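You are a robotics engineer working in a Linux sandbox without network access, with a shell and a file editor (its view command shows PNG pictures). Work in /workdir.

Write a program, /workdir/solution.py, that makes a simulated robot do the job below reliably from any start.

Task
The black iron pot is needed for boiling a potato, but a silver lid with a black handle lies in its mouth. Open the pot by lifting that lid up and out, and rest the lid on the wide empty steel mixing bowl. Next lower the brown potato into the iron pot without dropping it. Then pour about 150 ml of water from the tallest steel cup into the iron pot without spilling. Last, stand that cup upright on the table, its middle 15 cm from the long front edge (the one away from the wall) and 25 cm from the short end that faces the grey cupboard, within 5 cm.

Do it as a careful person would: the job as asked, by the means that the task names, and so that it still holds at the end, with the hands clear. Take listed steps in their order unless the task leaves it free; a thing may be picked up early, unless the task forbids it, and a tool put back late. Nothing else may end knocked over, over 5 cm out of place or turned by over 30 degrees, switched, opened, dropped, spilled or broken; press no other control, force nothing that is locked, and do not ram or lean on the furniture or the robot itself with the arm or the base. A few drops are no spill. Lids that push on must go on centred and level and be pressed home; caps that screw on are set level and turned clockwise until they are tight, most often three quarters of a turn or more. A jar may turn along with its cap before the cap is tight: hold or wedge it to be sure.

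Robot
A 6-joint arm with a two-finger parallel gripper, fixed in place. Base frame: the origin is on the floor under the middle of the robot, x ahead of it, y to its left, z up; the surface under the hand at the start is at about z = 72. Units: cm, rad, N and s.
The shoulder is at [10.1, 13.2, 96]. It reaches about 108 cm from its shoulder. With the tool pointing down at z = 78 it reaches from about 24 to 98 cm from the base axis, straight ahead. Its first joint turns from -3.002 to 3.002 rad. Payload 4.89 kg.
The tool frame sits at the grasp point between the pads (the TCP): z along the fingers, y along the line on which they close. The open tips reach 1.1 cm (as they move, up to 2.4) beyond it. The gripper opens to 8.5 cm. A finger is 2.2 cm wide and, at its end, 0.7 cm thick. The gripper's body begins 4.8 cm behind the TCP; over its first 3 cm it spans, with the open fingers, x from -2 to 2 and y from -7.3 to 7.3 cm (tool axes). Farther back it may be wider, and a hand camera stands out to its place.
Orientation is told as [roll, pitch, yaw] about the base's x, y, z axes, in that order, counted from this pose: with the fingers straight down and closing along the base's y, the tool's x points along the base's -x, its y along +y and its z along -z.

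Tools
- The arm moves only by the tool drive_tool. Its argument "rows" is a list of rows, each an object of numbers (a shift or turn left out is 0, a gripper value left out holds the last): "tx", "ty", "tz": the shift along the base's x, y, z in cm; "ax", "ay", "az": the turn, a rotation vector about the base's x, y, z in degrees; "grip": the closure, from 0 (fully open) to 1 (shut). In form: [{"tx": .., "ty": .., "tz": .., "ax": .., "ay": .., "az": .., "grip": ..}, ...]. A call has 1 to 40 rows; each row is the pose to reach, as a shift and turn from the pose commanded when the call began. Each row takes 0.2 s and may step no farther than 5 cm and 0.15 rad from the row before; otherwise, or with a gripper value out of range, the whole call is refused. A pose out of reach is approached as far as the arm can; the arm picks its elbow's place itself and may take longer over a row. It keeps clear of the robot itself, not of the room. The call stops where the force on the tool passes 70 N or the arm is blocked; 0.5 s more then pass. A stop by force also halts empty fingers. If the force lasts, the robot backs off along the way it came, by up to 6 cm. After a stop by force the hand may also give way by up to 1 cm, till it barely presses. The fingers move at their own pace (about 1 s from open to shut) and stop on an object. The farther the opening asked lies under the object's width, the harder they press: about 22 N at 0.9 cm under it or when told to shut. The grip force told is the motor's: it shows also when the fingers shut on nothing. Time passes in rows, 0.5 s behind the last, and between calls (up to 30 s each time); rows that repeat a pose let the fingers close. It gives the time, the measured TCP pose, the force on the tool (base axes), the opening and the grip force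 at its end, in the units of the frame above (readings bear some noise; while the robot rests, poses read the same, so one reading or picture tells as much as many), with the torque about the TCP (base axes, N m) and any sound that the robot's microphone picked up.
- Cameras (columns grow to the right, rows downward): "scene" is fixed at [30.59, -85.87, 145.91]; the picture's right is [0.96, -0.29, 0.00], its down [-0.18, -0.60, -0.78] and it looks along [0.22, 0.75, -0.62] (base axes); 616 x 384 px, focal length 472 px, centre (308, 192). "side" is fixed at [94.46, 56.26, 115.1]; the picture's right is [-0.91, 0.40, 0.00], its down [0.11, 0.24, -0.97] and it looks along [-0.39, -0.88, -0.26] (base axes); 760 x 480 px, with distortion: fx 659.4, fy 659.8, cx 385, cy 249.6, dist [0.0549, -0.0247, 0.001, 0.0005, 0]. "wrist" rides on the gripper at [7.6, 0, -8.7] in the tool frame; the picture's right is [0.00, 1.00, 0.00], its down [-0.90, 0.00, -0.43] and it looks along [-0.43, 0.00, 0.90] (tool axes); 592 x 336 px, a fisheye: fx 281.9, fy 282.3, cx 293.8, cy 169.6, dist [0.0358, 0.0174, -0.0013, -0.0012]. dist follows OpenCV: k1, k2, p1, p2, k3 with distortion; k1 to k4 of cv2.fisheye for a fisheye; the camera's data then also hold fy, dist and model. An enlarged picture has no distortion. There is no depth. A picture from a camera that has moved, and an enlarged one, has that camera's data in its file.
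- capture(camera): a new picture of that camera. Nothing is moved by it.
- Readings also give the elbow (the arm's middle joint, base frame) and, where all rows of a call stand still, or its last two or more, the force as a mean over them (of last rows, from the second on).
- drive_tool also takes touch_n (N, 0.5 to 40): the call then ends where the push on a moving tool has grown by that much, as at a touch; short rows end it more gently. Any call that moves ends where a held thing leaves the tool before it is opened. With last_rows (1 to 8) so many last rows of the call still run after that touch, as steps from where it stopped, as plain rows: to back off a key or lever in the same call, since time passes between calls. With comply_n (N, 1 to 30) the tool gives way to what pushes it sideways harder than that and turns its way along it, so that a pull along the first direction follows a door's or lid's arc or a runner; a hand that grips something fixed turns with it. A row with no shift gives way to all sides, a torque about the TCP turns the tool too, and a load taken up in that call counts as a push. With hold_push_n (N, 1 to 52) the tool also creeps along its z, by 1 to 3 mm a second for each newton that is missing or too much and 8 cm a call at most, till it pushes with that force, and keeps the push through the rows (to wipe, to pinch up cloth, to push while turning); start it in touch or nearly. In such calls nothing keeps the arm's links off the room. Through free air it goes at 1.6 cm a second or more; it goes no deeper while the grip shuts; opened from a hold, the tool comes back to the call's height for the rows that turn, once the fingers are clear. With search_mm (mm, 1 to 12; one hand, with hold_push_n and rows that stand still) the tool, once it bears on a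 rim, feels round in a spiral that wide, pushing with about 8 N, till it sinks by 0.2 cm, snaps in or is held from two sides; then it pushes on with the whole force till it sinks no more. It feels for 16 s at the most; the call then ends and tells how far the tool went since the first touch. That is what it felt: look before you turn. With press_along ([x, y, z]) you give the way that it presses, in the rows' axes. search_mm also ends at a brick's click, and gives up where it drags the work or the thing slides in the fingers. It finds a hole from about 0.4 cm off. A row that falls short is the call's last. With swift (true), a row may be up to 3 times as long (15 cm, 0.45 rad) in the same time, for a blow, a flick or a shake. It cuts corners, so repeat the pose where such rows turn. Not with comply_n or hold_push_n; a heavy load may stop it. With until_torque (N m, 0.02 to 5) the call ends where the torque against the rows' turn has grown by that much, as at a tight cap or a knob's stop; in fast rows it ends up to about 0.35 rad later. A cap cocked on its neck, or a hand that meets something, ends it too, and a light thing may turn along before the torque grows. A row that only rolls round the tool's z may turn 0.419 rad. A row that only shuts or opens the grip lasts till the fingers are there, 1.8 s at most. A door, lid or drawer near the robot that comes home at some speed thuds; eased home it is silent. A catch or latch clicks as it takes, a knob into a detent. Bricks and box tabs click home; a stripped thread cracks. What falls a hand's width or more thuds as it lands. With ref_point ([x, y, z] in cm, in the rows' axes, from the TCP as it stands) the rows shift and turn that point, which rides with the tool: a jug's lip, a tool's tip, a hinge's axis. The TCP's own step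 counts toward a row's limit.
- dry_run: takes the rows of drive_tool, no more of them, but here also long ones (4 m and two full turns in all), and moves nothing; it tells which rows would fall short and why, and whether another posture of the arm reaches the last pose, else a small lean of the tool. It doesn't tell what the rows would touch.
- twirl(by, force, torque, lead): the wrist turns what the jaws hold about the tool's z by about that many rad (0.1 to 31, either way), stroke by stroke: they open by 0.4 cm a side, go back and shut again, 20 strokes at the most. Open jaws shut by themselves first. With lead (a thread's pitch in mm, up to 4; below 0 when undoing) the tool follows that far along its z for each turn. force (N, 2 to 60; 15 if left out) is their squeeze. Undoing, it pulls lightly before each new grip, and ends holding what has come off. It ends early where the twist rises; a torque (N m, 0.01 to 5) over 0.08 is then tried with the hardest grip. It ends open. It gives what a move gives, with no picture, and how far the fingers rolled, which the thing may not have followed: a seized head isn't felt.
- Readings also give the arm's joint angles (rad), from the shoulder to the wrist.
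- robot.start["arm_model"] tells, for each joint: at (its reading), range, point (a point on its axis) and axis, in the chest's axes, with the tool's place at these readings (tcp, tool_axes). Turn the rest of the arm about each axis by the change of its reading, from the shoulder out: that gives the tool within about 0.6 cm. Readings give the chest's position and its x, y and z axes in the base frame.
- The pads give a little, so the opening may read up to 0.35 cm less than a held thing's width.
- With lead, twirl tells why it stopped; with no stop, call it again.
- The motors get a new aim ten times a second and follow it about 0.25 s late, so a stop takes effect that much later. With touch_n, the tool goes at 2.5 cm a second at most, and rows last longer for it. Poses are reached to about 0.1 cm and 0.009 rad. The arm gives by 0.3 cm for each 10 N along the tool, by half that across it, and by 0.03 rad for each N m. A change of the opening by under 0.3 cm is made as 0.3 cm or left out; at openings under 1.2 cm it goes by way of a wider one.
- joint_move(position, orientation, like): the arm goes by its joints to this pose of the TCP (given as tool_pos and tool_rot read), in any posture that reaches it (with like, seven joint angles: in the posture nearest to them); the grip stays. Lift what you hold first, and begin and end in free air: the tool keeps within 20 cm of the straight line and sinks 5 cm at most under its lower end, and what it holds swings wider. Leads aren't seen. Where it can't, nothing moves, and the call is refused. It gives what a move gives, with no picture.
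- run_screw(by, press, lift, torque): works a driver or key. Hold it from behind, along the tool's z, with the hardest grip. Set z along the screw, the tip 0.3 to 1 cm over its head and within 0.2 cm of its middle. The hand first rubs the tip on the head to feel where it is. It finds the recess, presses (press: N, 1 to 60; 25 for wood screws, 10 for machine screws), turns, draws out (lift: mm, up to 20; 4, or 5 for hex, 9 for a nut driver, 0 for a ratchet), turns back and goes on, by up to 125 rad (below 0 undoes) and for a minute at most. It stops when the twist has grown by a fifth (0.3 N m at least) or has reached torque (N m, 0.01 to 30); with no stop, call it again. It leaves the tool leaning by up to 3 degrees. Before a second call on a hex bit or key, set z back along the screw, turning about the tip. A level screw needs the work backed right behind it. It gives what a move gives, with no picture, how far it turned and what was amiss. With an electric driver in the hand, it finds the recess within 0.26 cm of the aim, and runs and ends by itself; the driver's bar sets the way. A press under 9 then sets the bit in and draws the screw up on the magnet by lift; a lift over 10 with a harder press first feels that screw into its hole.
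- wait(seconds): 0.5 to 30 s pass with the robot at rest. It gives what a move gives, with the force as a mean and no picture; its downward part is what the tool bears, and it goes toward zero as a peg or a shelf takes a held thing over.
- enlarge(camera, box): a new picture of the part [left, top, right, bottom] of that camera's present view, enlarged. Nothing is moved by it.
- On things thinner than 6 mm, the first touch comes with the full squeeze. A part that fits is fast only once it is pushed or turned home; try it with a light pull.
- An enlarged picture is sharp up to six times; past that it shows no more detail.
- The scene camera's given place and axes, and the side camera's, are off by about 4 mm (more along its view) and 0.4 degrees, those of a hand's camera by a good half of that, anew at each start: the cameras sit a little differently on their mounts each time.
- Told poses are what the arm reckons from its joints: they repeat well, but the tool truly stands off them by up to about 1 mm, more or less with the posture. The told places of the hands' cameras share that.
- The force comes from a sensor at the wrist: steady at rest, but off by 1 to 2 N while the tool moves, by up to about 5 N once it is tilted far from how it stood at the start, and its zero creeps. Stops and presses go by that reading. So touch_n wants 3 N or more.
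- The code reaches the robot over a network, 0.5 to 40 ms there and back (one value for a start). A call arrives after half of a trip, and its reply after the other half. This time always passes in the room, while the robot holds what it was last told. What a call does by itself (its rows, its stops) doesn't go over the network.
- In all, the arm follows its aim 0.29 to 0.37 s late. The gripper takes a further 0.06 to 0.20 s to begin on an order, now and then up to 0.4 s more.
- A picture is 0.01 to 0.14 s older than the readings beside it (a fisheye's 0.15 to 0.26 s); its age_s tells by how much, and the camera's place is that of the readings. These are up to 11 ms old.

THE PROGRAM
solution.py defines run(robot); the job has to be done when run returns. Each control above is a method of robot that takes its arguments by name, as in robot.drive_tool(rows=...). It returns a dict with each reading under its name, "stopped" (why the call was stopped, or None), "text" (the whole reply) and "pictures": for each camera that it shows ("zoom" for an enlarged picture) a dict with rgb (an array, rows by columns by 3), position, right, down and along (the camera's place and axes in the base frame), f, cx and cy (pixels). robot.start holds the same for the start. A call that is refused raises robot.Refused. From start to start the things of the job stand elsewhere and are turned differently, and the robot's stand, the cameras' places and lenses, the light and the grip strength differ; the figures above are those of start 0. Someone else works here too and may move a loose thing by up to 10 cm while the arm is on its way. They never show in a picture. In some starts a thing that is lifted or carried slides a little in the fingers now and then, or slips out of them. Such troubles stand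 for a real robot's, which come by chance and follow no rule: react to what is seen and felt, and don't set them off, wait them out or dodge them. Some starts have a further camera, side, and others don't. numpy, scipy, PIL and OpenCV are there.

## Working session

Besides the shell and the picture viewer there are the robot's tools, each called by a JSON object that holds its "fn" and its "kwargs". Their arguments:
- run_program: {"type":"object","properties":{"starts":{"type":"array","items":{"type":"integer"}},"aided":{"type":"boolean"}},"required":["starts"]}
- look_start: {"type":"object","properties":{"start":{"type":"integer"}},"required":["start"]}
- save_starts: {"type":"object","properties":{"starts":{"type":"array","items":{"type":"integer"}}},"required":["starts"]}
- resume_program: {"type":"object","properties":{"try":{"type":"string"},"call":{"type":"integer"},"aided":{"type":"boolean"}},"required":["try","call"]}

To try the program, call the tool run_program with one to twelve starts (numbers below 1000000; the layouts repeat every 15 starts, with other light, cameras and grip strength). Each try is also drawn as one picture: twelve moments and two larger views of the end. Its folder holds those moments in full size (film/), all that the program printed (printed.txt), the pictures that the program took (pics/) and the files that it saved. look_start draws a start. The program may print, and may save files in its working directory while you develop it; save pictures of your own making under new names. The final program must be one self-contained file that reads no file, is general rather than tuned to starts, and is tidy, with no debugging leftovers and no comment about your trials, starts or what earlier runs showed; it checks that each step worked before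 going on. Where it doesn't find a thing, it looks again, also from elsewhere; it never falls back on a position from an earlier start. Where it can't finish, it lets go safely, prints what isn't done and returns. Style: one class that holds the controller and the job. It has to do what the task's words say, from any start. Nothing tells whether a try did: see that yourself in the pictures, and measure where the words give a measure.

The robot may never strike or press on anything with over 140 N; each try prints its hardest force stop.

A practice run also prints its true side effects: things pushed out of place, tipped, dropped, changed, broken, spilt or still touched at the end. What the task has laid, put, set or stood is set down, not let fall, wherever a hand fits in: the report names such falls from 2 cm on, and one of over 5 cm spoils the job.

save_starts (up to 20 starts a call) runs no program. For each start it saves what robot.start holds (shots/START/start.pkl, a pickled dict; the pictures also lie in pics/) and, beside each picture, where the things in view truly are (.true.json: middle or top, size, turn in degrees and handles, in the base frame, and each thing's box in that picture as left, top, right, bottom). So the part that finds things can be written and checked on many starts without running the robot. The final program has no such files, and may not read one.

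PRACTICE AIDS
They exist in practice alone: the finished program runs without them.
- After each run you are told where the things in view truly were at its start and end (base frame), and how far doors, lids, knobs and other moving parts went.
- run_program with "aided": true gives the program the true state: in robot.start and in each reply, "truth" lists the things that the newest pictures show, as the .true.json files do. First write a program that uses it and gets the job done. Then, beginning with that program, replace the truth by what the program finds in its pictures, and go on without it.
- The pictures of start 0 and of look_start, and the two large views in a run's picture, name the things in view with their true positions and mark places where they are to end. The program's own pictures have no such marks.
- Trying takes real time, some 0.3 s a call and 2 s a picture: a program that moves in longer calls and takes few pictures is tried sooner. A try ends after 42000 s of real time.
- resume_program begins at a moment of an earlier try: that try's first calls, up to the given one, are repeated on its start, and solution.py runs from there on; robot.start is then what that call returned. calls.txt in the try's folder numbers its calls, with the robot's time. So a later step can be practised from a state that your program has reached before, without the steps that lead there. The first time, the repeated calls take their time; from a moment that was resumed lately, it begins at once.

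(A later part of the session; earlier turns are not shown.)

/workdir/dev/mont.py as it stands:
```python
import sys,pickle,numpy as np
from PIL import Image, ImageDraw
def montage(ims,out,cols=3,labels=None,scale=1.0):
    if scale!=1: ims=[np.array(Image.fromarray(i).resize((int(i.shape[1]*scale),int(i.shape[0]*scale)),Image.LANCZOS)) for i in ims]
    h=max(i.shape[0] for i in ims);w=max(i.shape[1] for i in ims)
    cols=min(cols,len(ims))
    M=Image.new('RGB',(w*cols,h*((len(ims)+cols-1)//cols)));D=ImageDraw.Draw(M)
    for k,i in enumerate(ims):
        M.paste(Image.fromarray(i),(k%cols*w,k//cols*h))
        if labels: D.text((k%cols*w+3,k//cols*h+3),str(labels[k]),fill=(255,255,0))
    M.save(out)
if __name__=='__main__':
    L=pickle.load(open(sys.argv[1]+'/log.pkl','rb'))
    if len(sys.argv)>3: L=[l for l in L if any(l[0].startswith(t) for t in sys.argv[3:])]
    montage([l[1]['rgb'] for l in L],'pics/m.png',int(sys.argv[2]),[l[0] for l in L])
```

```bash
cd /workdir; ls; ls dev runs | head -120; cat dev/p1.py
```

```text
dev
pics
runs
shots
show.py
solution.py
start0
dev:
aid.py
base.py
cal0.npy
ds.py
ex1.py
ex2.py
ex3.py
ex4.py
ex5.py
ex6.py
ex7.py
ex8.py
ex9.py
geo.py
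meas1.py
meas2.py
meas3.py
mm.py
mont.py
mounts.pkl
p1.py
t1.py
t10.py
t11.py
t12.py
t13.py
t2.py
t3.py
t4.py
t5.py
t6.py
t7.py
t8.py
t9.py

runs:
002_start0
003_start0
004_start0
004_start1
004_start3
004_start4
005_start0
006_start0
007_start0
007_start1
007_start2
007_start3
007_start4
007_start5
007_start6
007_start7
008_start10
008_start11
008_start12
008_start13
008_start14
008_start8
008_start9
009_start1001
009_start123456
009_start15
009_start17
009_start19
009_start21
009_start23
009_start25
009_start2503
009_start40007
009_start50012
009_start777777
010_start0
010_start10
010_start12
010_start13
010_start14
010_start2
010_start6
010_start8
011_start0
import cv2, numpy as np
from scipy.optimize import least_squares
from scipy.spatial.transform import Rotation
class Eye:
    def __init__(self): self.mount=np.zeros(6)
    def make(self,pic):
        v=dict(pic); v['axes']=np.c_[pic['right'],pic['down'],pic['along']]; v['position']=np.array(pic['position'],float)
        v['fy']=pic.get('fy',pic['f']);v['cx']-=.5;v['cy']-=.5
        v['grey']=cv2.GaussianBlur(pic['rgb'].astype(np.float32).mean(2),(0,0),0.7)
        return v
    def camera(self,v,mount=None):
        m=self.mount if mount is None else mount
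        return v['position']+v['axes']@m[:3], v['axes']@Rotation.from_rotvec(m[3:]).as_matrix()
    def project(self,v,P,mount=None):
        o,A=self.camera(v,mount); d=(np.asarray(P,float)-o)@A
        r=np.hypot(d[...,0],d[...,1])+1e-9
        if v.get('model')=='fisheye':
            t=np.arctan2(r,d[...,2]); s=t*np.polyval([*v['dist'][::-1],1],np.minimum(t,1.5)**2)/r
        else: s=1/np.maximum(d[...,2],1e-3)
        return d[...,:2]*s[...,None]*[v['f'],v['fy']]+[v['cx'],v['cy']]
    def sample(self,img,uv):
        return cv2.remap(img,uv.astype(np.float32),None,cv2.INTER_LINEAR,borderMode=cv2.BORDER_REPLICATE)
    def inside(self,v,uv):
        h,w=v['grey'].shape
        return (uv[...,0]>2)&(uv[...,0]<w-3)&(uv[...,1]>2)&(uv[...,1]<h-3)
    def edges(self,v,P,N,T,sign,reach,mount=None):
        uv=self.project(v,P,mount); t=self.project(v,P+.01*T,mount)-uv
        n=t[:,::-1]*[1,-1]; n/=np.linalg.norm(n,axis=1)[:,None]+1e-12
        s=((self.project(v,P+.01*N,mount)-uv)*n).sum(1)*100; n*=np.sign(s)[:,None]
        scale=np.linalg.norm(t,axis=1)*100
        w=np.maximum(reach*scale,1.5); k=np.linspace(-1,1,31)
        line=uv[:,None]+n[:,None]*(w[:,None]*k)[...,None]
        g=self.sample(v['grey'],line+n[:,None]*.7)-self.sample(v['grey'],line-n[:,None]*.7)
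        g=np.where(sign[:,None]==0,abs(g),g*sign[:,None])
        j=(g*(1-.3*k**2)).argmax(1); i=np.arange(len(P))
        ok=(j>0)&(j<30)&(g[i,j]>4)&self.inside(v,uv)
        return line[i,j],n,scale,ok
def circle(c,r,n=90):
    a=np.linspace(0,2*np.pi,n,endpoint=False);N=np.c_[np.cos(a),np.sin(a),0*a]
    return np.asarray(c)+r*N,N,np.c_[-N[:,1],N[:,0],0*a]
DOWN=np.diag([-1.,1,-1])
class Eye(Eye):
    def make2(self,l):
        v=self.make(l[1]);p,R,op=l[2],l[3],(l[6] if len(l)>4 else 8.5)
        v['free']=np.full(v['grey'].shape,255,np.uint8)
        h=op/2;tip=2.5-1.3*(op/8.5)**2
        for s in (-1,1):
            for part in ([(h-.15,tip),(h+1.0,tip),(h-.15,tip-4.2),(h+1.6,tip-4.2)],
                         [(h-.15,tip-3.7),(h+2.9,tip-3.9),(h+3.4,-6.5),(.8,-6.5)]):
                P=np.array([[x,s*y,z] for y,z in part for x in (-1.4,1.9 if part[3][0]==.8 else 1.3)])
                cv2.fillConvexPoly(v['free'],cv2.convexHull(self.project(v,P@R.T+p).clip(-2000,2000).astype(np.int32)),0)
        v['free'][[0,1,2,-3,-2,-1]]=0;v['free'][:,[0,1,2,-3,-2,-1]]=0
        return v
    def seen(self,v,uv):
        return cv2.remap(v['free'],uv.astype(np.float32),None,cv2.INTER_NEAREST)>0
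    def grid(self,centre,half,z,px):
        k=np.arange(-half,half+px/2,px);X,Y=np.meshgrid(centre[0]+k,centre[1]+k)
        return np.stack([X,Y,np.full_like(X,z)],-1)
    def rings(self,v,centre,half,z,radii,sign=0,px=.15):
        G=self.grid(centre,half+max(radii)+.5,z,px);uv=self.project(v,G)
        g=self.sample(v['grey'],uv);ok=self.seen(v,uv).astype(np.float32)
        gx,gy=cv2.Sobel(g,-1,1,0)/8,cv2.Sobel(g,-1,0,1)/8;m=gx*gx+gy*gy+9
        field=((gx*gx-gy*gy)/m,2*gx*gy/m) if sign==0 else (sign*gx/np.sqrt(m),sign*gy/np.sqrt(m))
        n=int((max(radii)+.5)/px);k=np.arange(-n,n+1)*px;X,Y=np.meshgrid(k,k)
        w=sum(np.exp(-.5*((np.hypot(X,Y)-r)/.1)**2) for r in radii);w/=w.sum();a=np.arctan2(Y,X)*(1 if sign else 2)
        s=cv2.filter2D(field[0]*ok,-1,w*np.cos(a))+cv2.filter2D(field[1]*ok,-1,w*np.sin(a))
        vis=cv2.filter2D(ok,-1,w)
        return G[n:-n,n:-n],(s/np.maximum(vis,.6))[n:-n,n:-n]
def turn(axis,deg): return Rotation.from_euler(axis,deg,degrees=True).as_matrix()
class Eye(Eye):
    def field(self,v,G,channel,polar):
        uv=self.project(v,G);g=self.sample(v[channel],uv);ok=self.seen(v,uv).astype(np.float32)
        gx,gy=cv2.Sobel(g,-1,1,0)/8,cv2.Sobel(g,-1,0,1)/8;z=(gx+1j*gy)/np.sqrt(gx*gx+gy*gy+9)
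        return (z if polar else z*z)*ok,ok
    def search(self,v,P,N,sign,centre,half,z,yaws=(0,),channel='grey',px=.15):
        n=int(np.linalg.norm(P[:,:2],axis=1).max()/px)+4
        G=self.grid(centre,half+n*px,z,px);F,ok=self.field(v,G,channel,sign!=0);out=[]
        for yaw in yaws:
            p=(P[:,0]+1j*P[:,1])*np.exp(1j*np.radians(yaw));d=(N[:,0]+1j*N[:,1])*np.exp(1j*np.radians(yaw))
            d=d*sign if sign else d*d
            K=np.zeros((2*n+1,2*n+1,3),np.float32)
            np.add.at(K,(np.rint(p.imag/px).astype(int)+n,np.rint(p.real/px).astype(int)+n),np.c_[d.real,d.imag,abs(d)]/len(p))
            K=cv2.GaussianBlur(K,(0,0),.7)
            s=[cv2.filter2D(np.float32(a),-1,K[...,i])[n:-n,n:-n] for i,a in enumerate((F.real,F.imag,ok))]
            out.append((s[0]+s[1])/np.maximum(s[2],.6))
        return G[n:-n,n:-n],np.array(out)
def oval(a=4.55,b=3.3,e=2.4,n=120):
    t=np.linspace(0,2*np.pi,n,endpoint=False);r=(abs(np.cos(t)/a)**e+abs(np.sin(t)/b)**e)**(-1/e)
    P=np.c_[r*np.cos(t),r*np.sin(t),0*t];T=np.roll(P,-1,0)-np.roll(P,1,0);T/=np.linalg.norm(T,axis=1)[:,None]
    return P,np.c_[T[:,1],-T[:,0],0*t],T
class Eye(Eye):
    def make3(self,l):
        v=self.make(l[1]);v['R']=l[3];m=self.mount;self.mount=np.zeros(6)
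        w=self.make2(l);self.mount=m;w['R']=l[3];return w
    def camera(self,v,mount=None):
        m=self.mount if mount is None else mount;R=v.get('R',np.eye(3))
        return v['position']+R@m[:3], Rotation.from_rotvec(R@m[3:]).as_matrix()@v['axes']
    def inside(self,v,uv): return self.seen(v,uv[None])[0]
```

```bash
cd /workdir; cat dev/base.py; cat dev/ex8.py
```

```text
import numpy as np, cv2, pickle, time
from scipy.spatial.transform import Rotation as Rot

DOWN = np.diag([-1.0, 1.0, -1.0])

def Rz(d): return Rot.from_euler('z', d, degrees=True).as_matrix()
def Ry(d): return Rot.from_euler('y', d, degrees=True).as_matrix()
def Rx(d): return Rot.from_euler('x', d, degrees=True).as_matrix()
def hand(yaw, lean=0.0):
    "fingers lean by `lean` degrees from straight down toward the heading yaw; camera behind"
    return Rz(yaw) @ Ry(-lean) @ DOWN

class Base:
    def __init__(s, robot):
        s.robot = robot; s.log = []; s.take(robot.start)
    def take(s, r, tag=''):
        s.r = r
        if 'tool_pos' in r:
            s.p = np.array(r['tool_pos'], float)
            s.R = Rot.from_euler('xyz', r['tool_rot']).as_matrix() @ DOWN
        return r
    def show(s, tag):
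        r = s.r
        print(tag, 't', r.get('time_s'), r.get('tool_pos'), r.get('tool_rot'), 'F', r.get('contact_force'), 'T', r.get('torque'), 'op', r.get('opening'), r.get('finger_force'), 'q', r.get('joint angles'), r.get('stopped'))
    def rows(s, poses, step=4.0, turn=0.12):
        out = []; p0, R0 = s.p, s.R
        for p, R in poses:
            p = np.array(p, float)
            w = Rot.from_matrix(R @ R0.T).as_rotvec()
            n = max(1, int(np.ceil(max(np.linalg.norm(p - p0) / step, np.linalg.norm(w) / turn))))
            for k in range(1, n + 1):
                out.append((p0 + (p - p0) * k / n, Rot.from_rotvec(w * k / n).as_matrix() @ R0))
            p0, R0 = p, R
        return out
    def go(s, p=None, R=None, step=4.0, turn=0.12, grip=None, **kw):
        p = s.p if p is None else p; R = s.R if R is None else R
        return s.follow(s.rows([(p, R)], step, turn), grip, **kw)
    def follow(s, path, grip=None, **kw):
        while path:
            part, path = path[:40], path[40:]
            rows = []
            for p, R in part:
                t = p - s.p; a = np.degrees(Rot.from_matrix(R @ s.R.T).as_rotvec())
                row = dict(tx=float(t[0]), ty=float(t[1]), tz=float(t[2]), ax=float(a[0]), ay=float(a[1]), az=float(a[2]))
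                if grip is not None: row['grip'] = float(grip)
                rows.append(row)
            s.take(s.robot.drive_tool(rows=rows, **kw))
            if s.r['stopped'] or np.linalg.norm(s.p - part[-1][0]) > 1: break
        return s.r
    def grip(s, g, n=1):
        return s.take(s.robot.drive_tool(rows=[dict(grip=float(g))] * n))
    def snap(s, cam, tag):
        r = s.robot.capture(camera=cam)
        s.log.append((tag, r['pictures'][cam], s.p.copy(), s.R.copy()))
        return r['pictures'][cam]
    def zoom(s, cam, box, tag):
        r = s.robot.enlarge(camera=cam, box=[int(round(b)) for b in box])
        s.log.append((tag, r['pictures']['zoom'], s.p.copy(), s.R.copy()))
        return r['pictures']['zoom']
    def save(s):
        pickle.dump(s.log, open('log.pkl', 'wb'))

def project(pic, P):
    P = np.asarray(P, float); d = P - np.asarray(pic['position'])
    x, y, z = d @ np.asarray(pic['right']), d @ np.asarray(pic['down']), d @ np.asarray(pic['along'])
    m = pic.get('model')
    if m == 'fisheye':
        r = np.hypot(x, y) + 1e-12; t = np.arctan2(r, z); k = pic['dist']
        td = t * (1 + k[0]*t**2 + k[1]*t**4 + k[2]*t**6 + k[3]*t**8)
        a, b = x / r * td, y / r * td
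    else:
        a, b = x / z, y / z
        if m == 'radial':
            k1, k2, p1, p2, k3 = pic['dist']; r2 = a*a + b*b; g = 1 + k1*r2 + k2*r2**2 + k3*r2**3
            a, b = a*g + 2*p1*a*b + p2*(r2 + 2*a*a), b*g + p1*(r2 + 2*b*b) + 2*p2*a*b
    return np.stack([pic['cx'] + pic['f'] * a, pic['cy'] + pic.get('fy', pic['f']) * b], -1)

def rays(pic, uv):
    uv = np.asarray(uv, float)
    a = (uv[..., 0] - pic['cx']) / pic['f']; b = (uv[..., 1] - pic['cy']) / pic.get('fy', pic['f'])
    m = pic.get('model'); c = np.ones_like(a)
    if m == 'fisheye':
        td = np.hypot(a, b) + 1e-12; t = td.copy(); k = pic['dist']
        for _ in range(12): t = td / (1 + k[0]*t**2 + k[1]*t**4 + k[2]*t**6 + k[3]*t**8)
        a, b, c = a / td * np.sin(t), b / td * np.sin(t), np.cos(t)
    d = a[..., None] * np.asarray(pic['right']) + b[..., None] * np.asarray(pic['down']) + c[..., None] * np.asarray(pic['along'])
    return d / np.linalg.norm(d, axis=-1, keepdims=True)
def on_plane(pic, uv, z, axis=2):
    d = rays(pic, uv); o = np.asarray(pic['position'])
    return o + d * ((z - o[axis]) / d[..., axis])[..., None]

class Arm:
    LIVE = [0, 1, 3, 4, 5, 6]
    def __init__(s, start):
        m = start['arm_model']; o = np.array(start['chest position']); A = np.array(start['chest axes']).T
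        s.at = np.array(m['at'])[s.LIVE]; s.range = np.array(m['range'])[s.LIVE]
        s.point = np.array(m['point'])[s.LIVE] @ A.T + o; s.axis = np.array(m['axis'])[s.LIVE] @ A.T
        s.axis /= np.linalg.norm(s.axis, axis=1)[:, None]
        s.tcp = A @ m['tcp'] + o; s.R = Rot.from_matrix(A @ np.array(m['tool_axes']).T).as_matrix()
    def fk(s, q):
        R, t = np.eye(3), np.zeros(3); P, A = [], []
        for k, M in enumerate(Rot.from_rotvec(s.axis * (q - s.at)[:, None]).as_matrix()):
            P.append(R @ s.point[k] + t); A.append(R @ s.axis[k])
            t = t + R @ (s.point[k] - M @ s.point[k]); R = R @ M
        return R @ s.tcp + t, R @ s.R, np.array(P), np.array(A)
    def ik(s, p, R, q):
        q = np.array(q, float)
        for _ in range(60):
            p1, R1, P, A = s.fk(q)
            e = np.r_[(p - p1) / 30, Rot.from_matrix(R @ R1.T).as_rotvec()]
            if np.abs(e).max() < 1e-3: return q
            J = np.r_[np.cross(A, p1 - P).T / 30, A.T]
            dq = np.linalg.solve(J.T @ J + 1e-4 * np.eye(6), J.T @ e)
            q += dq * min(1, 0.4 / np.abs(dq).max())
        return None
    def seven(s, q): return [float(v) for v in np.insert(q, 2, 0.0)]
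def rpy(R): return [float(v) for v in Rot.from_matrix(R @ DOWN).as_euler('xyz')]
def side(heading, elev): return Rz(heading) @ Ry(-(90 - elev)) @ Rz(180) @ DOWN
KEY = {'small cooker lid': 'lid', 'steel mixing bowl': 'bowl', 'potato': 'potato', 'black iron pot': 'pot', 'steel water cup': 'cup'}
class Col(Aid):
    K = None
    def look(s, tag, cam='wrist'):
        if s.K is None: s.K = {}
        if tag in ('V2','L1'): s.snap(cam, tag + 'early')
        s.take(s.robot.wait(seconds=0.5))
        r = s.robot.capture(camera=cam)
        for t in r['truth']:
            k = KEY.get(t['name'])
            if k:
                if k in s.K and tag not in ('L4','L5','L6','L7','L8','P4','P5','P6','C5','C6','C7','C8') and (np.linalg.norm(np.subtract(t['centre'], s.K[k]['centre'])) > 0.25 or abs(t['tilt'] - s.K[k]['tilt']) > 1):
                    print('  ', tag, s.r['time_s'], k, t['centre'], t['yaw'], t['tilt'], 'tcp', s.p, 'op', s.r['opening'])
                s.K[k] = t
        s.log.append((tag, r['pictures'][cam], s.p.copy(), s.R.copy(), dict(s.K), r['truth'], s.r['opening']))
    def at(s, k): return np.array(s.K[k]['centre'])
    def take(s, r, tag=''):
        if r.get('stopped') and 'as much as was asked' not in r['stopped'] or 'sound' in r.get('text', ''): print('!!', r['text'].replace('\n', ' | '))
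        return Base.take(s, r)
def run(robot):
    b = Col(robot); A = Arm(robot.start)
    try: job(b, A, robot)
    finally: b.save()
def job(b, A, robot):
    b.look('scene0', 'scene')
    b.go([b.p[0], b.p[1], 114]); b.go([44, -32, 116], hand(0, -18)); b.look('V1')
    b.go([72, -24, 112], hand(0, 0)); b.look('V2')
    b.go([64, -38, 110], hand(-90, -8)); b.look('V3')
    b.go([62, -8, 110], hand(-90, -8)); b.look('V4')
    def zoomed(tag, P, rad):
        pic = b.log[-1][1]; u = project(pic, P); h = rad * pic['f'] / np.linalg.norm(np.array(P) - pic['position'])
        b.zoom('wrist', [max(0, u[0] - h), max(0, u[1] - h), min(592, u[0] + h), min(336, u[1] + h)], tag + 'z')
    B = np.r_[b.at('bowl')[:2], 78.2]
    for tag, yaw, ht in (('K0', 80, 44), ('K1', 80, 27), ('K2', -10, 27), ('K3', -100, 27)):
        R = hand(yaw, -25.5); b.go(B + [0, 0, ht] - R @ [7.6, 0, -8.7], R); b.look(tag); zoomed(tag, B, 8.6)
    def lidpose():
        L = b.K['lid']; t = np.radians(L['tilt']); y = np.radians(L['yaw'])
        a = np.array([np.cos(y) * np.cos(t), np.sin(y) * np.cos(t), np.sin(t)]); n = np.array([-np.cos(y) * np.sin(t), -np.sin(y) * np.sin(t), np.cos(t)])
        return b.at('lid') - 5.35 * a - 2.2 * n, a, n
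    def grasp():
        c, a, n = lidpose(); gm = np.radians(24)
        R = frame(-np.cos(gm) * a - np.sin(gm) * n, n)
        return c + 12.7 * a + 1.3 * n - R[:, 2] * 1.0, R, n
    c, a, n = lidpose()
    b.go(c + [-4, -5, 20], hand(0, 10)); b.look('L0')
    b.go(c + [0, -14, 22], hand(-90, -10)); b.look('L1')
    for k in range(2):
        tcp, R, n = grasp(); b.go(tcp + 6 * n, R, grip=0.3); b.look('L2')
        if np.linalg.norm(grasp()[0] - tcp) < .3: break
    b.go(tcp, R, step=1.5, touch_n=5); b.look('L3')
    b.grip(1.0); pass; c, a, n = lidpose()
    b.go(tcp + [0, 0, 13], R, step=1.5); b.look('L4')
    Q = Rz(-38) @ Rx(26); R2 = Q @ R; off = Q @ (c - tcp)
    b.go(c + [0, 0, 16.5] - off, R2, turn=0.06); b.look('L5')
    tgt = lambda: np.r_[b.at('bowl')[:2], 78.2] - off
    b.go(tgt() + [-13.5, 10.5, 14], R2, step=2.5); b.look('L6')
    b.go(tgt() + [0, 0, 8], R2, step=2.5); b.look('L7')
    b.go(tgt() + [0, 0, 2], R2, step=2)
    b.go(tgt() + [0, 0, -0.5], R2, step=0.4, touch_n=4); pass; b.look('L8')
    b.grip(0.3); b.go(b.p + [0, 0, 12], step=2); b.look('L9')
    b.go([50, -22, 112], hand(0, -15), grip=0); b.look('P0')
    for h, tag in ((94, 'P1'), (81, 'P2')):
        for k in range(2):
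            pc = b.at('potato'); yaw = (b.K['potato']['yaw'] + 130) % 180 - 130
            b.go([pc[0], pc[1], h], hand(yaw), grip=0); b.look(tag)
            if np.linalg.norm(b.at('potato') - pc) < .3: break
    b.go([pc[0], pc[1], 74.6], hand(yaw), step=1.5, touch_n=6); b.look('P3')
    b.grip(1.0); pass
    b.go([pc[0], pc[1], 90], hand(yaw), step=2); b.look('P4')
    b.go([*b.at('pot')[:2], 92], hand(-90)); b.look('P5'); pot = b.at('pot')
    b.go([pot[0], pot[1], 78], hand(-90), step=2.5)
    b.go([pot[0], pot[1], 74], hand(-90), step=0.4, touch_n=4); pass
    b.grip(0.05); b.go([pot[0], pot[1], 100], hand(-90)); b.look('P6')
    b.go([50, -25, 108], hand(-20, 20), grip=0)
    R = side(-22, 25); z = R[:, 2]
    p = np.array([70, -22, 104.]); q = A.ik(p, R, [-.6, .5, 1.6, 0, -1.57, 0])
    r = b.take(robot.joint_move(position=p.tolist(), orientation=rpy(R), like=A.seven(q)))
    b.go([66, -22, 100], side(-22, 40)); b.look('C0')
    back = side(-22, 40)[:, 2]
    tcp = lambda: np.r_[b.at('cup')[:2], 78.5] - 0.7 * z
    b.go(tcp() + [0, 0, 11] - 3 * back, side(-22, 35)); b.look('C1')
    u = project(b.log[-1][1], b.at('cup') + [0, 0, 4]); b.zoom('wrist', [u[0] - 85, max(0, u[1] - 85), u[0] + 85, min(336, u[1] + 85)], 'C1z')
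    b.go(tcp() + [0, 0, 10] - 8 * back, R)
    for k in range(2):
        t = tcp(); b.go(t - 8 * back, R); b.look('C2')
        zoomed('C2', b.at('cup') + [0, 0, 5.6], 5.5)
        if np.linalg.norm(tcp() - t) < .3: break
    b.go(t, R, step=0.6, touch_n=4); pass; b.look('C3')
    b.grip(1.0); pass; b.look('C4'); zoomed('C4', b.at('cup') + [0, 0, 5.6], 5)
    b.go(t + [0, 0, 13], R, step=1.5); b.look('C5')
    b.go([pot[0] - 4, pot[1] - 8, 93], side(-22, 25), step=2.0, turn=0.05); b.look('C6')
    b.go([58, -25, 93], side(-55, 25), step=2.0, turn=0.05)
    table = [t for t in b.log[0][5] if t['name'] == 'cooking table'][0]['top']
    Rg = side(-85, 25); goal = np.array([table[0] - 35.2 + 14, table[1] - 73.9 + 25, 78.5]) - 0.7 * Rg[:, 2]
    b.go(goal + [0, 0, 13], Rg, step=2.0, turn=0.05); b.look('C7'); b.go(goal + [0, 0, 2], Rg, step=2.0)
    b.go(goal - [0, 0, 1], Rg, step=0.3, touch_n=4); pass
    b.grip(0); b.go(b.p - 8 * side(-85, 40)[:, 2], step=1.5); b.go(b.p + [0, 0, 12]); b.look('C8'); b.look('scene3', 'scene')
```

```bash
cd /workdir; cat dev/ex5.py; cat dev/t13.py; cat dev/ds.py; cat dev/mm.py
```

```text
def run(robot):
    b = Aid(robot); A = Arm(robot.start)
    lid = b.truth('small cooker lid'); T0 = dict(b.T); bowl = T0['steel mixing bowl']; pot = np.array(T0['black iron pot']['centre'])
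    t = np.radians(25); a = np.array([0, -np.cos(t), np.sin(t)]); n = np.array([0, np.sin(t), np.cos(t)])
    c = np.array(lid['centre']) - 5.35 * a - 2.2 * n
    g = c + 12.7 * a + 1.3 * n
    gm = np.radians(24)
    R = frame(-np.cos(gm) * a - np.sin(gm) * n, n)
    tcp = g - R[:, 2] * 1.0
    b.go([62, -18, 104], hand(-90))
    b.go(tcp + 7 * n, R, grip=0.4)
    b.go(tcp, R, step=1.5, touch_n=5); b.show('at')
    b.grip(1.0); b.show('closed')
    b.go(tcp + [0, 0, 13], R, step=1.5); b.show('lift')
    Q = Rz(-15) @ Rx(26); R2 = Q @ R; off = Q @ (c - tcp)
    b.go(tcp + [0, 0, 10], R2, turn=0.06)
    tgt = np.array([bowl['centre'][0], bowl['centre'][1], 78.2]) - off
    b.go(tgt + [0, 0, 10], R2, step=2.5); b.go(tgt + [0, 0, 2], R2, step=2)
    b.go(tgt + [0, 0, -0.5], R2, step=0.4, touch_n=4); b.show('down')
    b.grip(0.4); b.go(b.p + [0, 0, 12], step=2); b.show('back')
    po = T0['potato']; pc = np.array(po['centre']); yaw = (po['yaw'] + 120) % 180 - 120
    b.go([pc[0], pc[1], 95], hand(yaw), grip=0); b.snap('wrist', 'potato')
    b.go([pc[0], pc[1], 80], hand(yaw)); b.snap('wrist', 'potato'); b.weigh('empty')
    b.go([pc[0], pc[1], 74.6], hand(yaw), step=1.5, touch_n=6); b.show('at potato')
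    b.grip(1.0); b.show('closed')
    b.go([pc[0], pc[1], 80], hand(yaw), step=1.5); b.weigh('potato'); b.truth('potato')
    b.go([pc[0], pc[1], 92], hand(yaw))
    b.go([pot[0], pot[1], 92], hand(-90)); b.snap('wrist', 'overpot')
    b.go([pot[0], pot[1], 78], hand(-90), step=2.5)
    b.go([pot[0], pot[1], 74], hand(-90), step=0.4, touch_n=4); b.show('potato down'); b.truth('potato', 'wrist', 'down')
    b.grip(0.05); b.go([pot[0], pot[1], 98], hand(-90)); b.truth('potato', 'wrist', 'after')
    cup = np.array(T0['steel water cup']['centre'])
    b.go([50, -25, 108], hand(-20, 20), grip=0); b.show('before flip')
    R = side(-22, 25); z = R[:, 2]
    cross = np.array([cup[0], cup[1], 78.5]); tcp = cross - 0.7 * z
    p = np.array([70, -22, 104.]); q = A.ik(p, R, [-.6, .5, 1.6, 0, -1.57, 0]); print(q)
    r = b.take(robot.joint_move(position=p.tolist(), orientation=rpy(R), like=A.seven(q))); print(r['text'])
    back = side(-22, 40)[:, 2]
    b.go(tcp - 8 * back + [0, 0, 8], R); b.snap('wrist', 'cup_high')
    b.go(tcp - 8 * back, R); b.snap('wrist', 'cup_pre'); b.weigh('pre')
    b.go(tcp, R, step=0.6, touch_n=4); b.show('at cup'); print(tcp); b.snap('wrist', 'cup_at'); b.weigh('at')
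    b.grip(1.0); b.show('closed'); b.weigh('closed'); b.truth('steel water cup')
    b.zoom_at('scene', cross, 50, 'cupgrasp'); b.zoom_at('side', cross, 80, 'cupgrasp')
    b.go(tcp + [0, 0, 3], R, step=0.6); b.weigh('lifted'); b.truth('steel water cup', 'wrist', 'cup_held')
    b.go(tcp + [0, 0, 13], R, step=1.5)
    h, beta = -22, 48; d = Rz(h + beta) @ [1, 0, 0]
    def pose(th):
        T = Rz(h + beta) @ Ry(th) @ Rz(-h - beta)
        lip = np.array([pot[0], pot[1], np.interp(th, [0, 30, 50, 75], [95, 93, 89.5, 86])]) - 1.0 * d
        Rr = T @ R
        return lip - T @ (4.3 * d + [0, 0, 4.7]) - 0.7 * Rr[:, 2], Rr
    b.go(*pose(0), step=1.5); b.weigh('upright', 2); b.truth('steel water cup', 'wrist', 'cup_0')
    b.follow([pose(t) for t in np.arange(2, 41, 2)]); b.weigh('40', 2); b.truth('steel water cup', 'wrist', 'cup_40')
    th = 40
    for t2 in (48, 52, 56, 60, 64, 68):
        b.follow([pose(t) for t in np.arange(th + 1, t2 + .1, 1)]); th = t2; print(b.r['text'].split('chest axes')[1])
        b.snap('wrist', 'cup_%d' % th)
        b.weigh(th); b.weigh(th); b.weigh(th, 2); b.truth('steel water cup')
        if th in (60, 68): b.zoom_at('side', b.p, 110, 'pour')
    b.follow([pose(t) for t in np.arange(66, 39, -2)]); b.weigh('40', 2)
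    b.follow([pose(t) for t in np.arange(38, -1, -2)]); b.weigh('upright', 2); b.truth('steel water cup', 'wrist', 'cup_0')
    Rg = side(-60, 25); goal = np.array([38.3, -35.5, 78.5]) - 0.7 * Rg[:, 2]
    b.go(goal + [0, 0, 13], Rg, step=2.0, turn=0.05); b.go(goal + [0, 0, 2], Rg, step=2.0)
    b.go(goal - [0, 0, 1], Rg, step=0.3, touch_n=4); b.show('set'); print(goal); b.truth('steel water cup')
    b.grip(0); b.go(b.p - 8 * side(-60, 40)[:, 2], step=1.5); b.go(b.p + [0, 0, 12]); b.truth('steel water cup', 'wrist', 'end')
    print(b.tr)
    b.save()
exec(open('dev/base.py').read())
np.set_printoptions(precision=2,suppress=True,linewidth=170)
A=Arm(pickle.load(open('shots/0/start.pkl','rb')))
H=np.array([(0,s*y,z,r) for s in(-1,1) for y,z,r in((4.3,.3,1.2),(4.6,-1.7,1.3),(5.4,-4.2,1.8),(4,-6.5,2))]+[(0,0,-8,3),(-4.2,0,-9.4,1.6),(-4.2,0,-11,1.5),(0,0,-13,3.9),(0,0,-18,4.6),(0,0,-24,5.2),(8.3,0,-10,2.6)])
z,x,y=np.meshgrid(np.linspace(-10.58,0,107)[:-1]+.05,np.arange(-4,4.01,.1),np.arange(-4,4.01,.1),indexing='ij');ins=np.hypot(x,y)<3.861+.0512*z
X,Z=x[ins],z[ins]
print([(t,round(((Z*np.cos(np.radians(t))-(X-3.861)*np.sin(np.radians(t)))<0).sum()*.1*.1*10.58/106)) for t in (0,45,50,55,60,64,68,72,76,80,84)])
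def pose(h,beta,th,pot,s,zl):
    d=Rz(h+beta)@[1,0,0];T=Rz(h+beta)@Ry(th)@Rz(-h-beta);R=T@side(h,25)
    mouth=np.r_[pot,zl]+s*d-T@(3.86*d);return mouth-T@[0,0,4.33]-.7*R[:,2],R,mouth,T
for h,beta in ((-22,48),(-22,65),(-22,90),(0,40),(20,30),(35,25),(-45,-48),(-60,-30)):
    print('h',h,'beta',beta)
    for pot in ((60.8,-1.5),(70.8,-6.5)):
        q=np.array([-.6,.5,1.6,0,-1.2,0]);o=[]
        for th in (0,20,40,50,60,70,80,86):
            for zl in np.arange(79,100,.25):
                p,R,m,T=pose(h,beta,th,pot,2.5,zl);S=H[:,:3]@R.T+p;r=H[:,3]
                C=np.array([(3.9+.0512*zz)*np.array([np.cos(a),np.sin(a),0])+[0,0,zz] for zz in np.linspace(-10.9,0,8) for a in np.linspace(0,6.3,24)])@T.T+m
                S=np.r_[S,C];r=np.r_[r,np.zeros(len(C))];rho=np.linalg.norm(S[:,:2]-pot,axis=1)
                cl=np.where(rho>11,S[:,2]-80.8,np.hypot(rho-10.8,np.maximum(S[:,2]-80.8,0)))-r
                if cl.min()>1.5 and C[:,2].min()>79.5: break
            q1=A.ik(p,R,q);q=q if q1 is None else q1;o.append(f'{th}:z{zl:.1f} q4 {q[3]:.2f} q5 {q[4]:.2f}'+('!' if q1 is None else ''))
        print('  ',' | '.join(o))
import pickle,glob,numpy as np
np.set_printoptions(precision=2,suppress=True,linewidth=170)
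RUNS=[f[:-8] for f in sorted(glob.glob('/workdir/runs/00[789]_*/log.pkl')) if not f.endswith(('007_start2/log.pkl','007_start6/log.pkl'))]
def load(run): return {l[0]:l for l in pickle.load(open(run+'/log.pkl','rb'))}
import sys,pickle,numpy as np
sys.path.insert(0,'dev')
from mont import montage
from PIL import Image
# usage: mm.py cols width run[:tag,tag] ...
cols=int(sys.argv[1]);W=int(sys.argv[2]);ims=[];lab=[]
for a in sys.argv[3:]:
    run,_,tags=a.partition(':')
    for l in pickle.load(open('runs/'+run+'/log.pkl','rb')):
        if not tags or any(l[0].startswith(t) for t in tags.split(',')):
            i=Image.fromarray(l[1]['rgb']);s=min(W/i.width,W*.66/i.height) if W>0 else -W/max(i.size);ims.append(np.array(i.resize((int(i.width*s),int(i.height*s)),Image.LANCZOS)));lab.append(run[-7:]+' '+l[0])
montage(ims,'pics/m.png',cols,lab)
```

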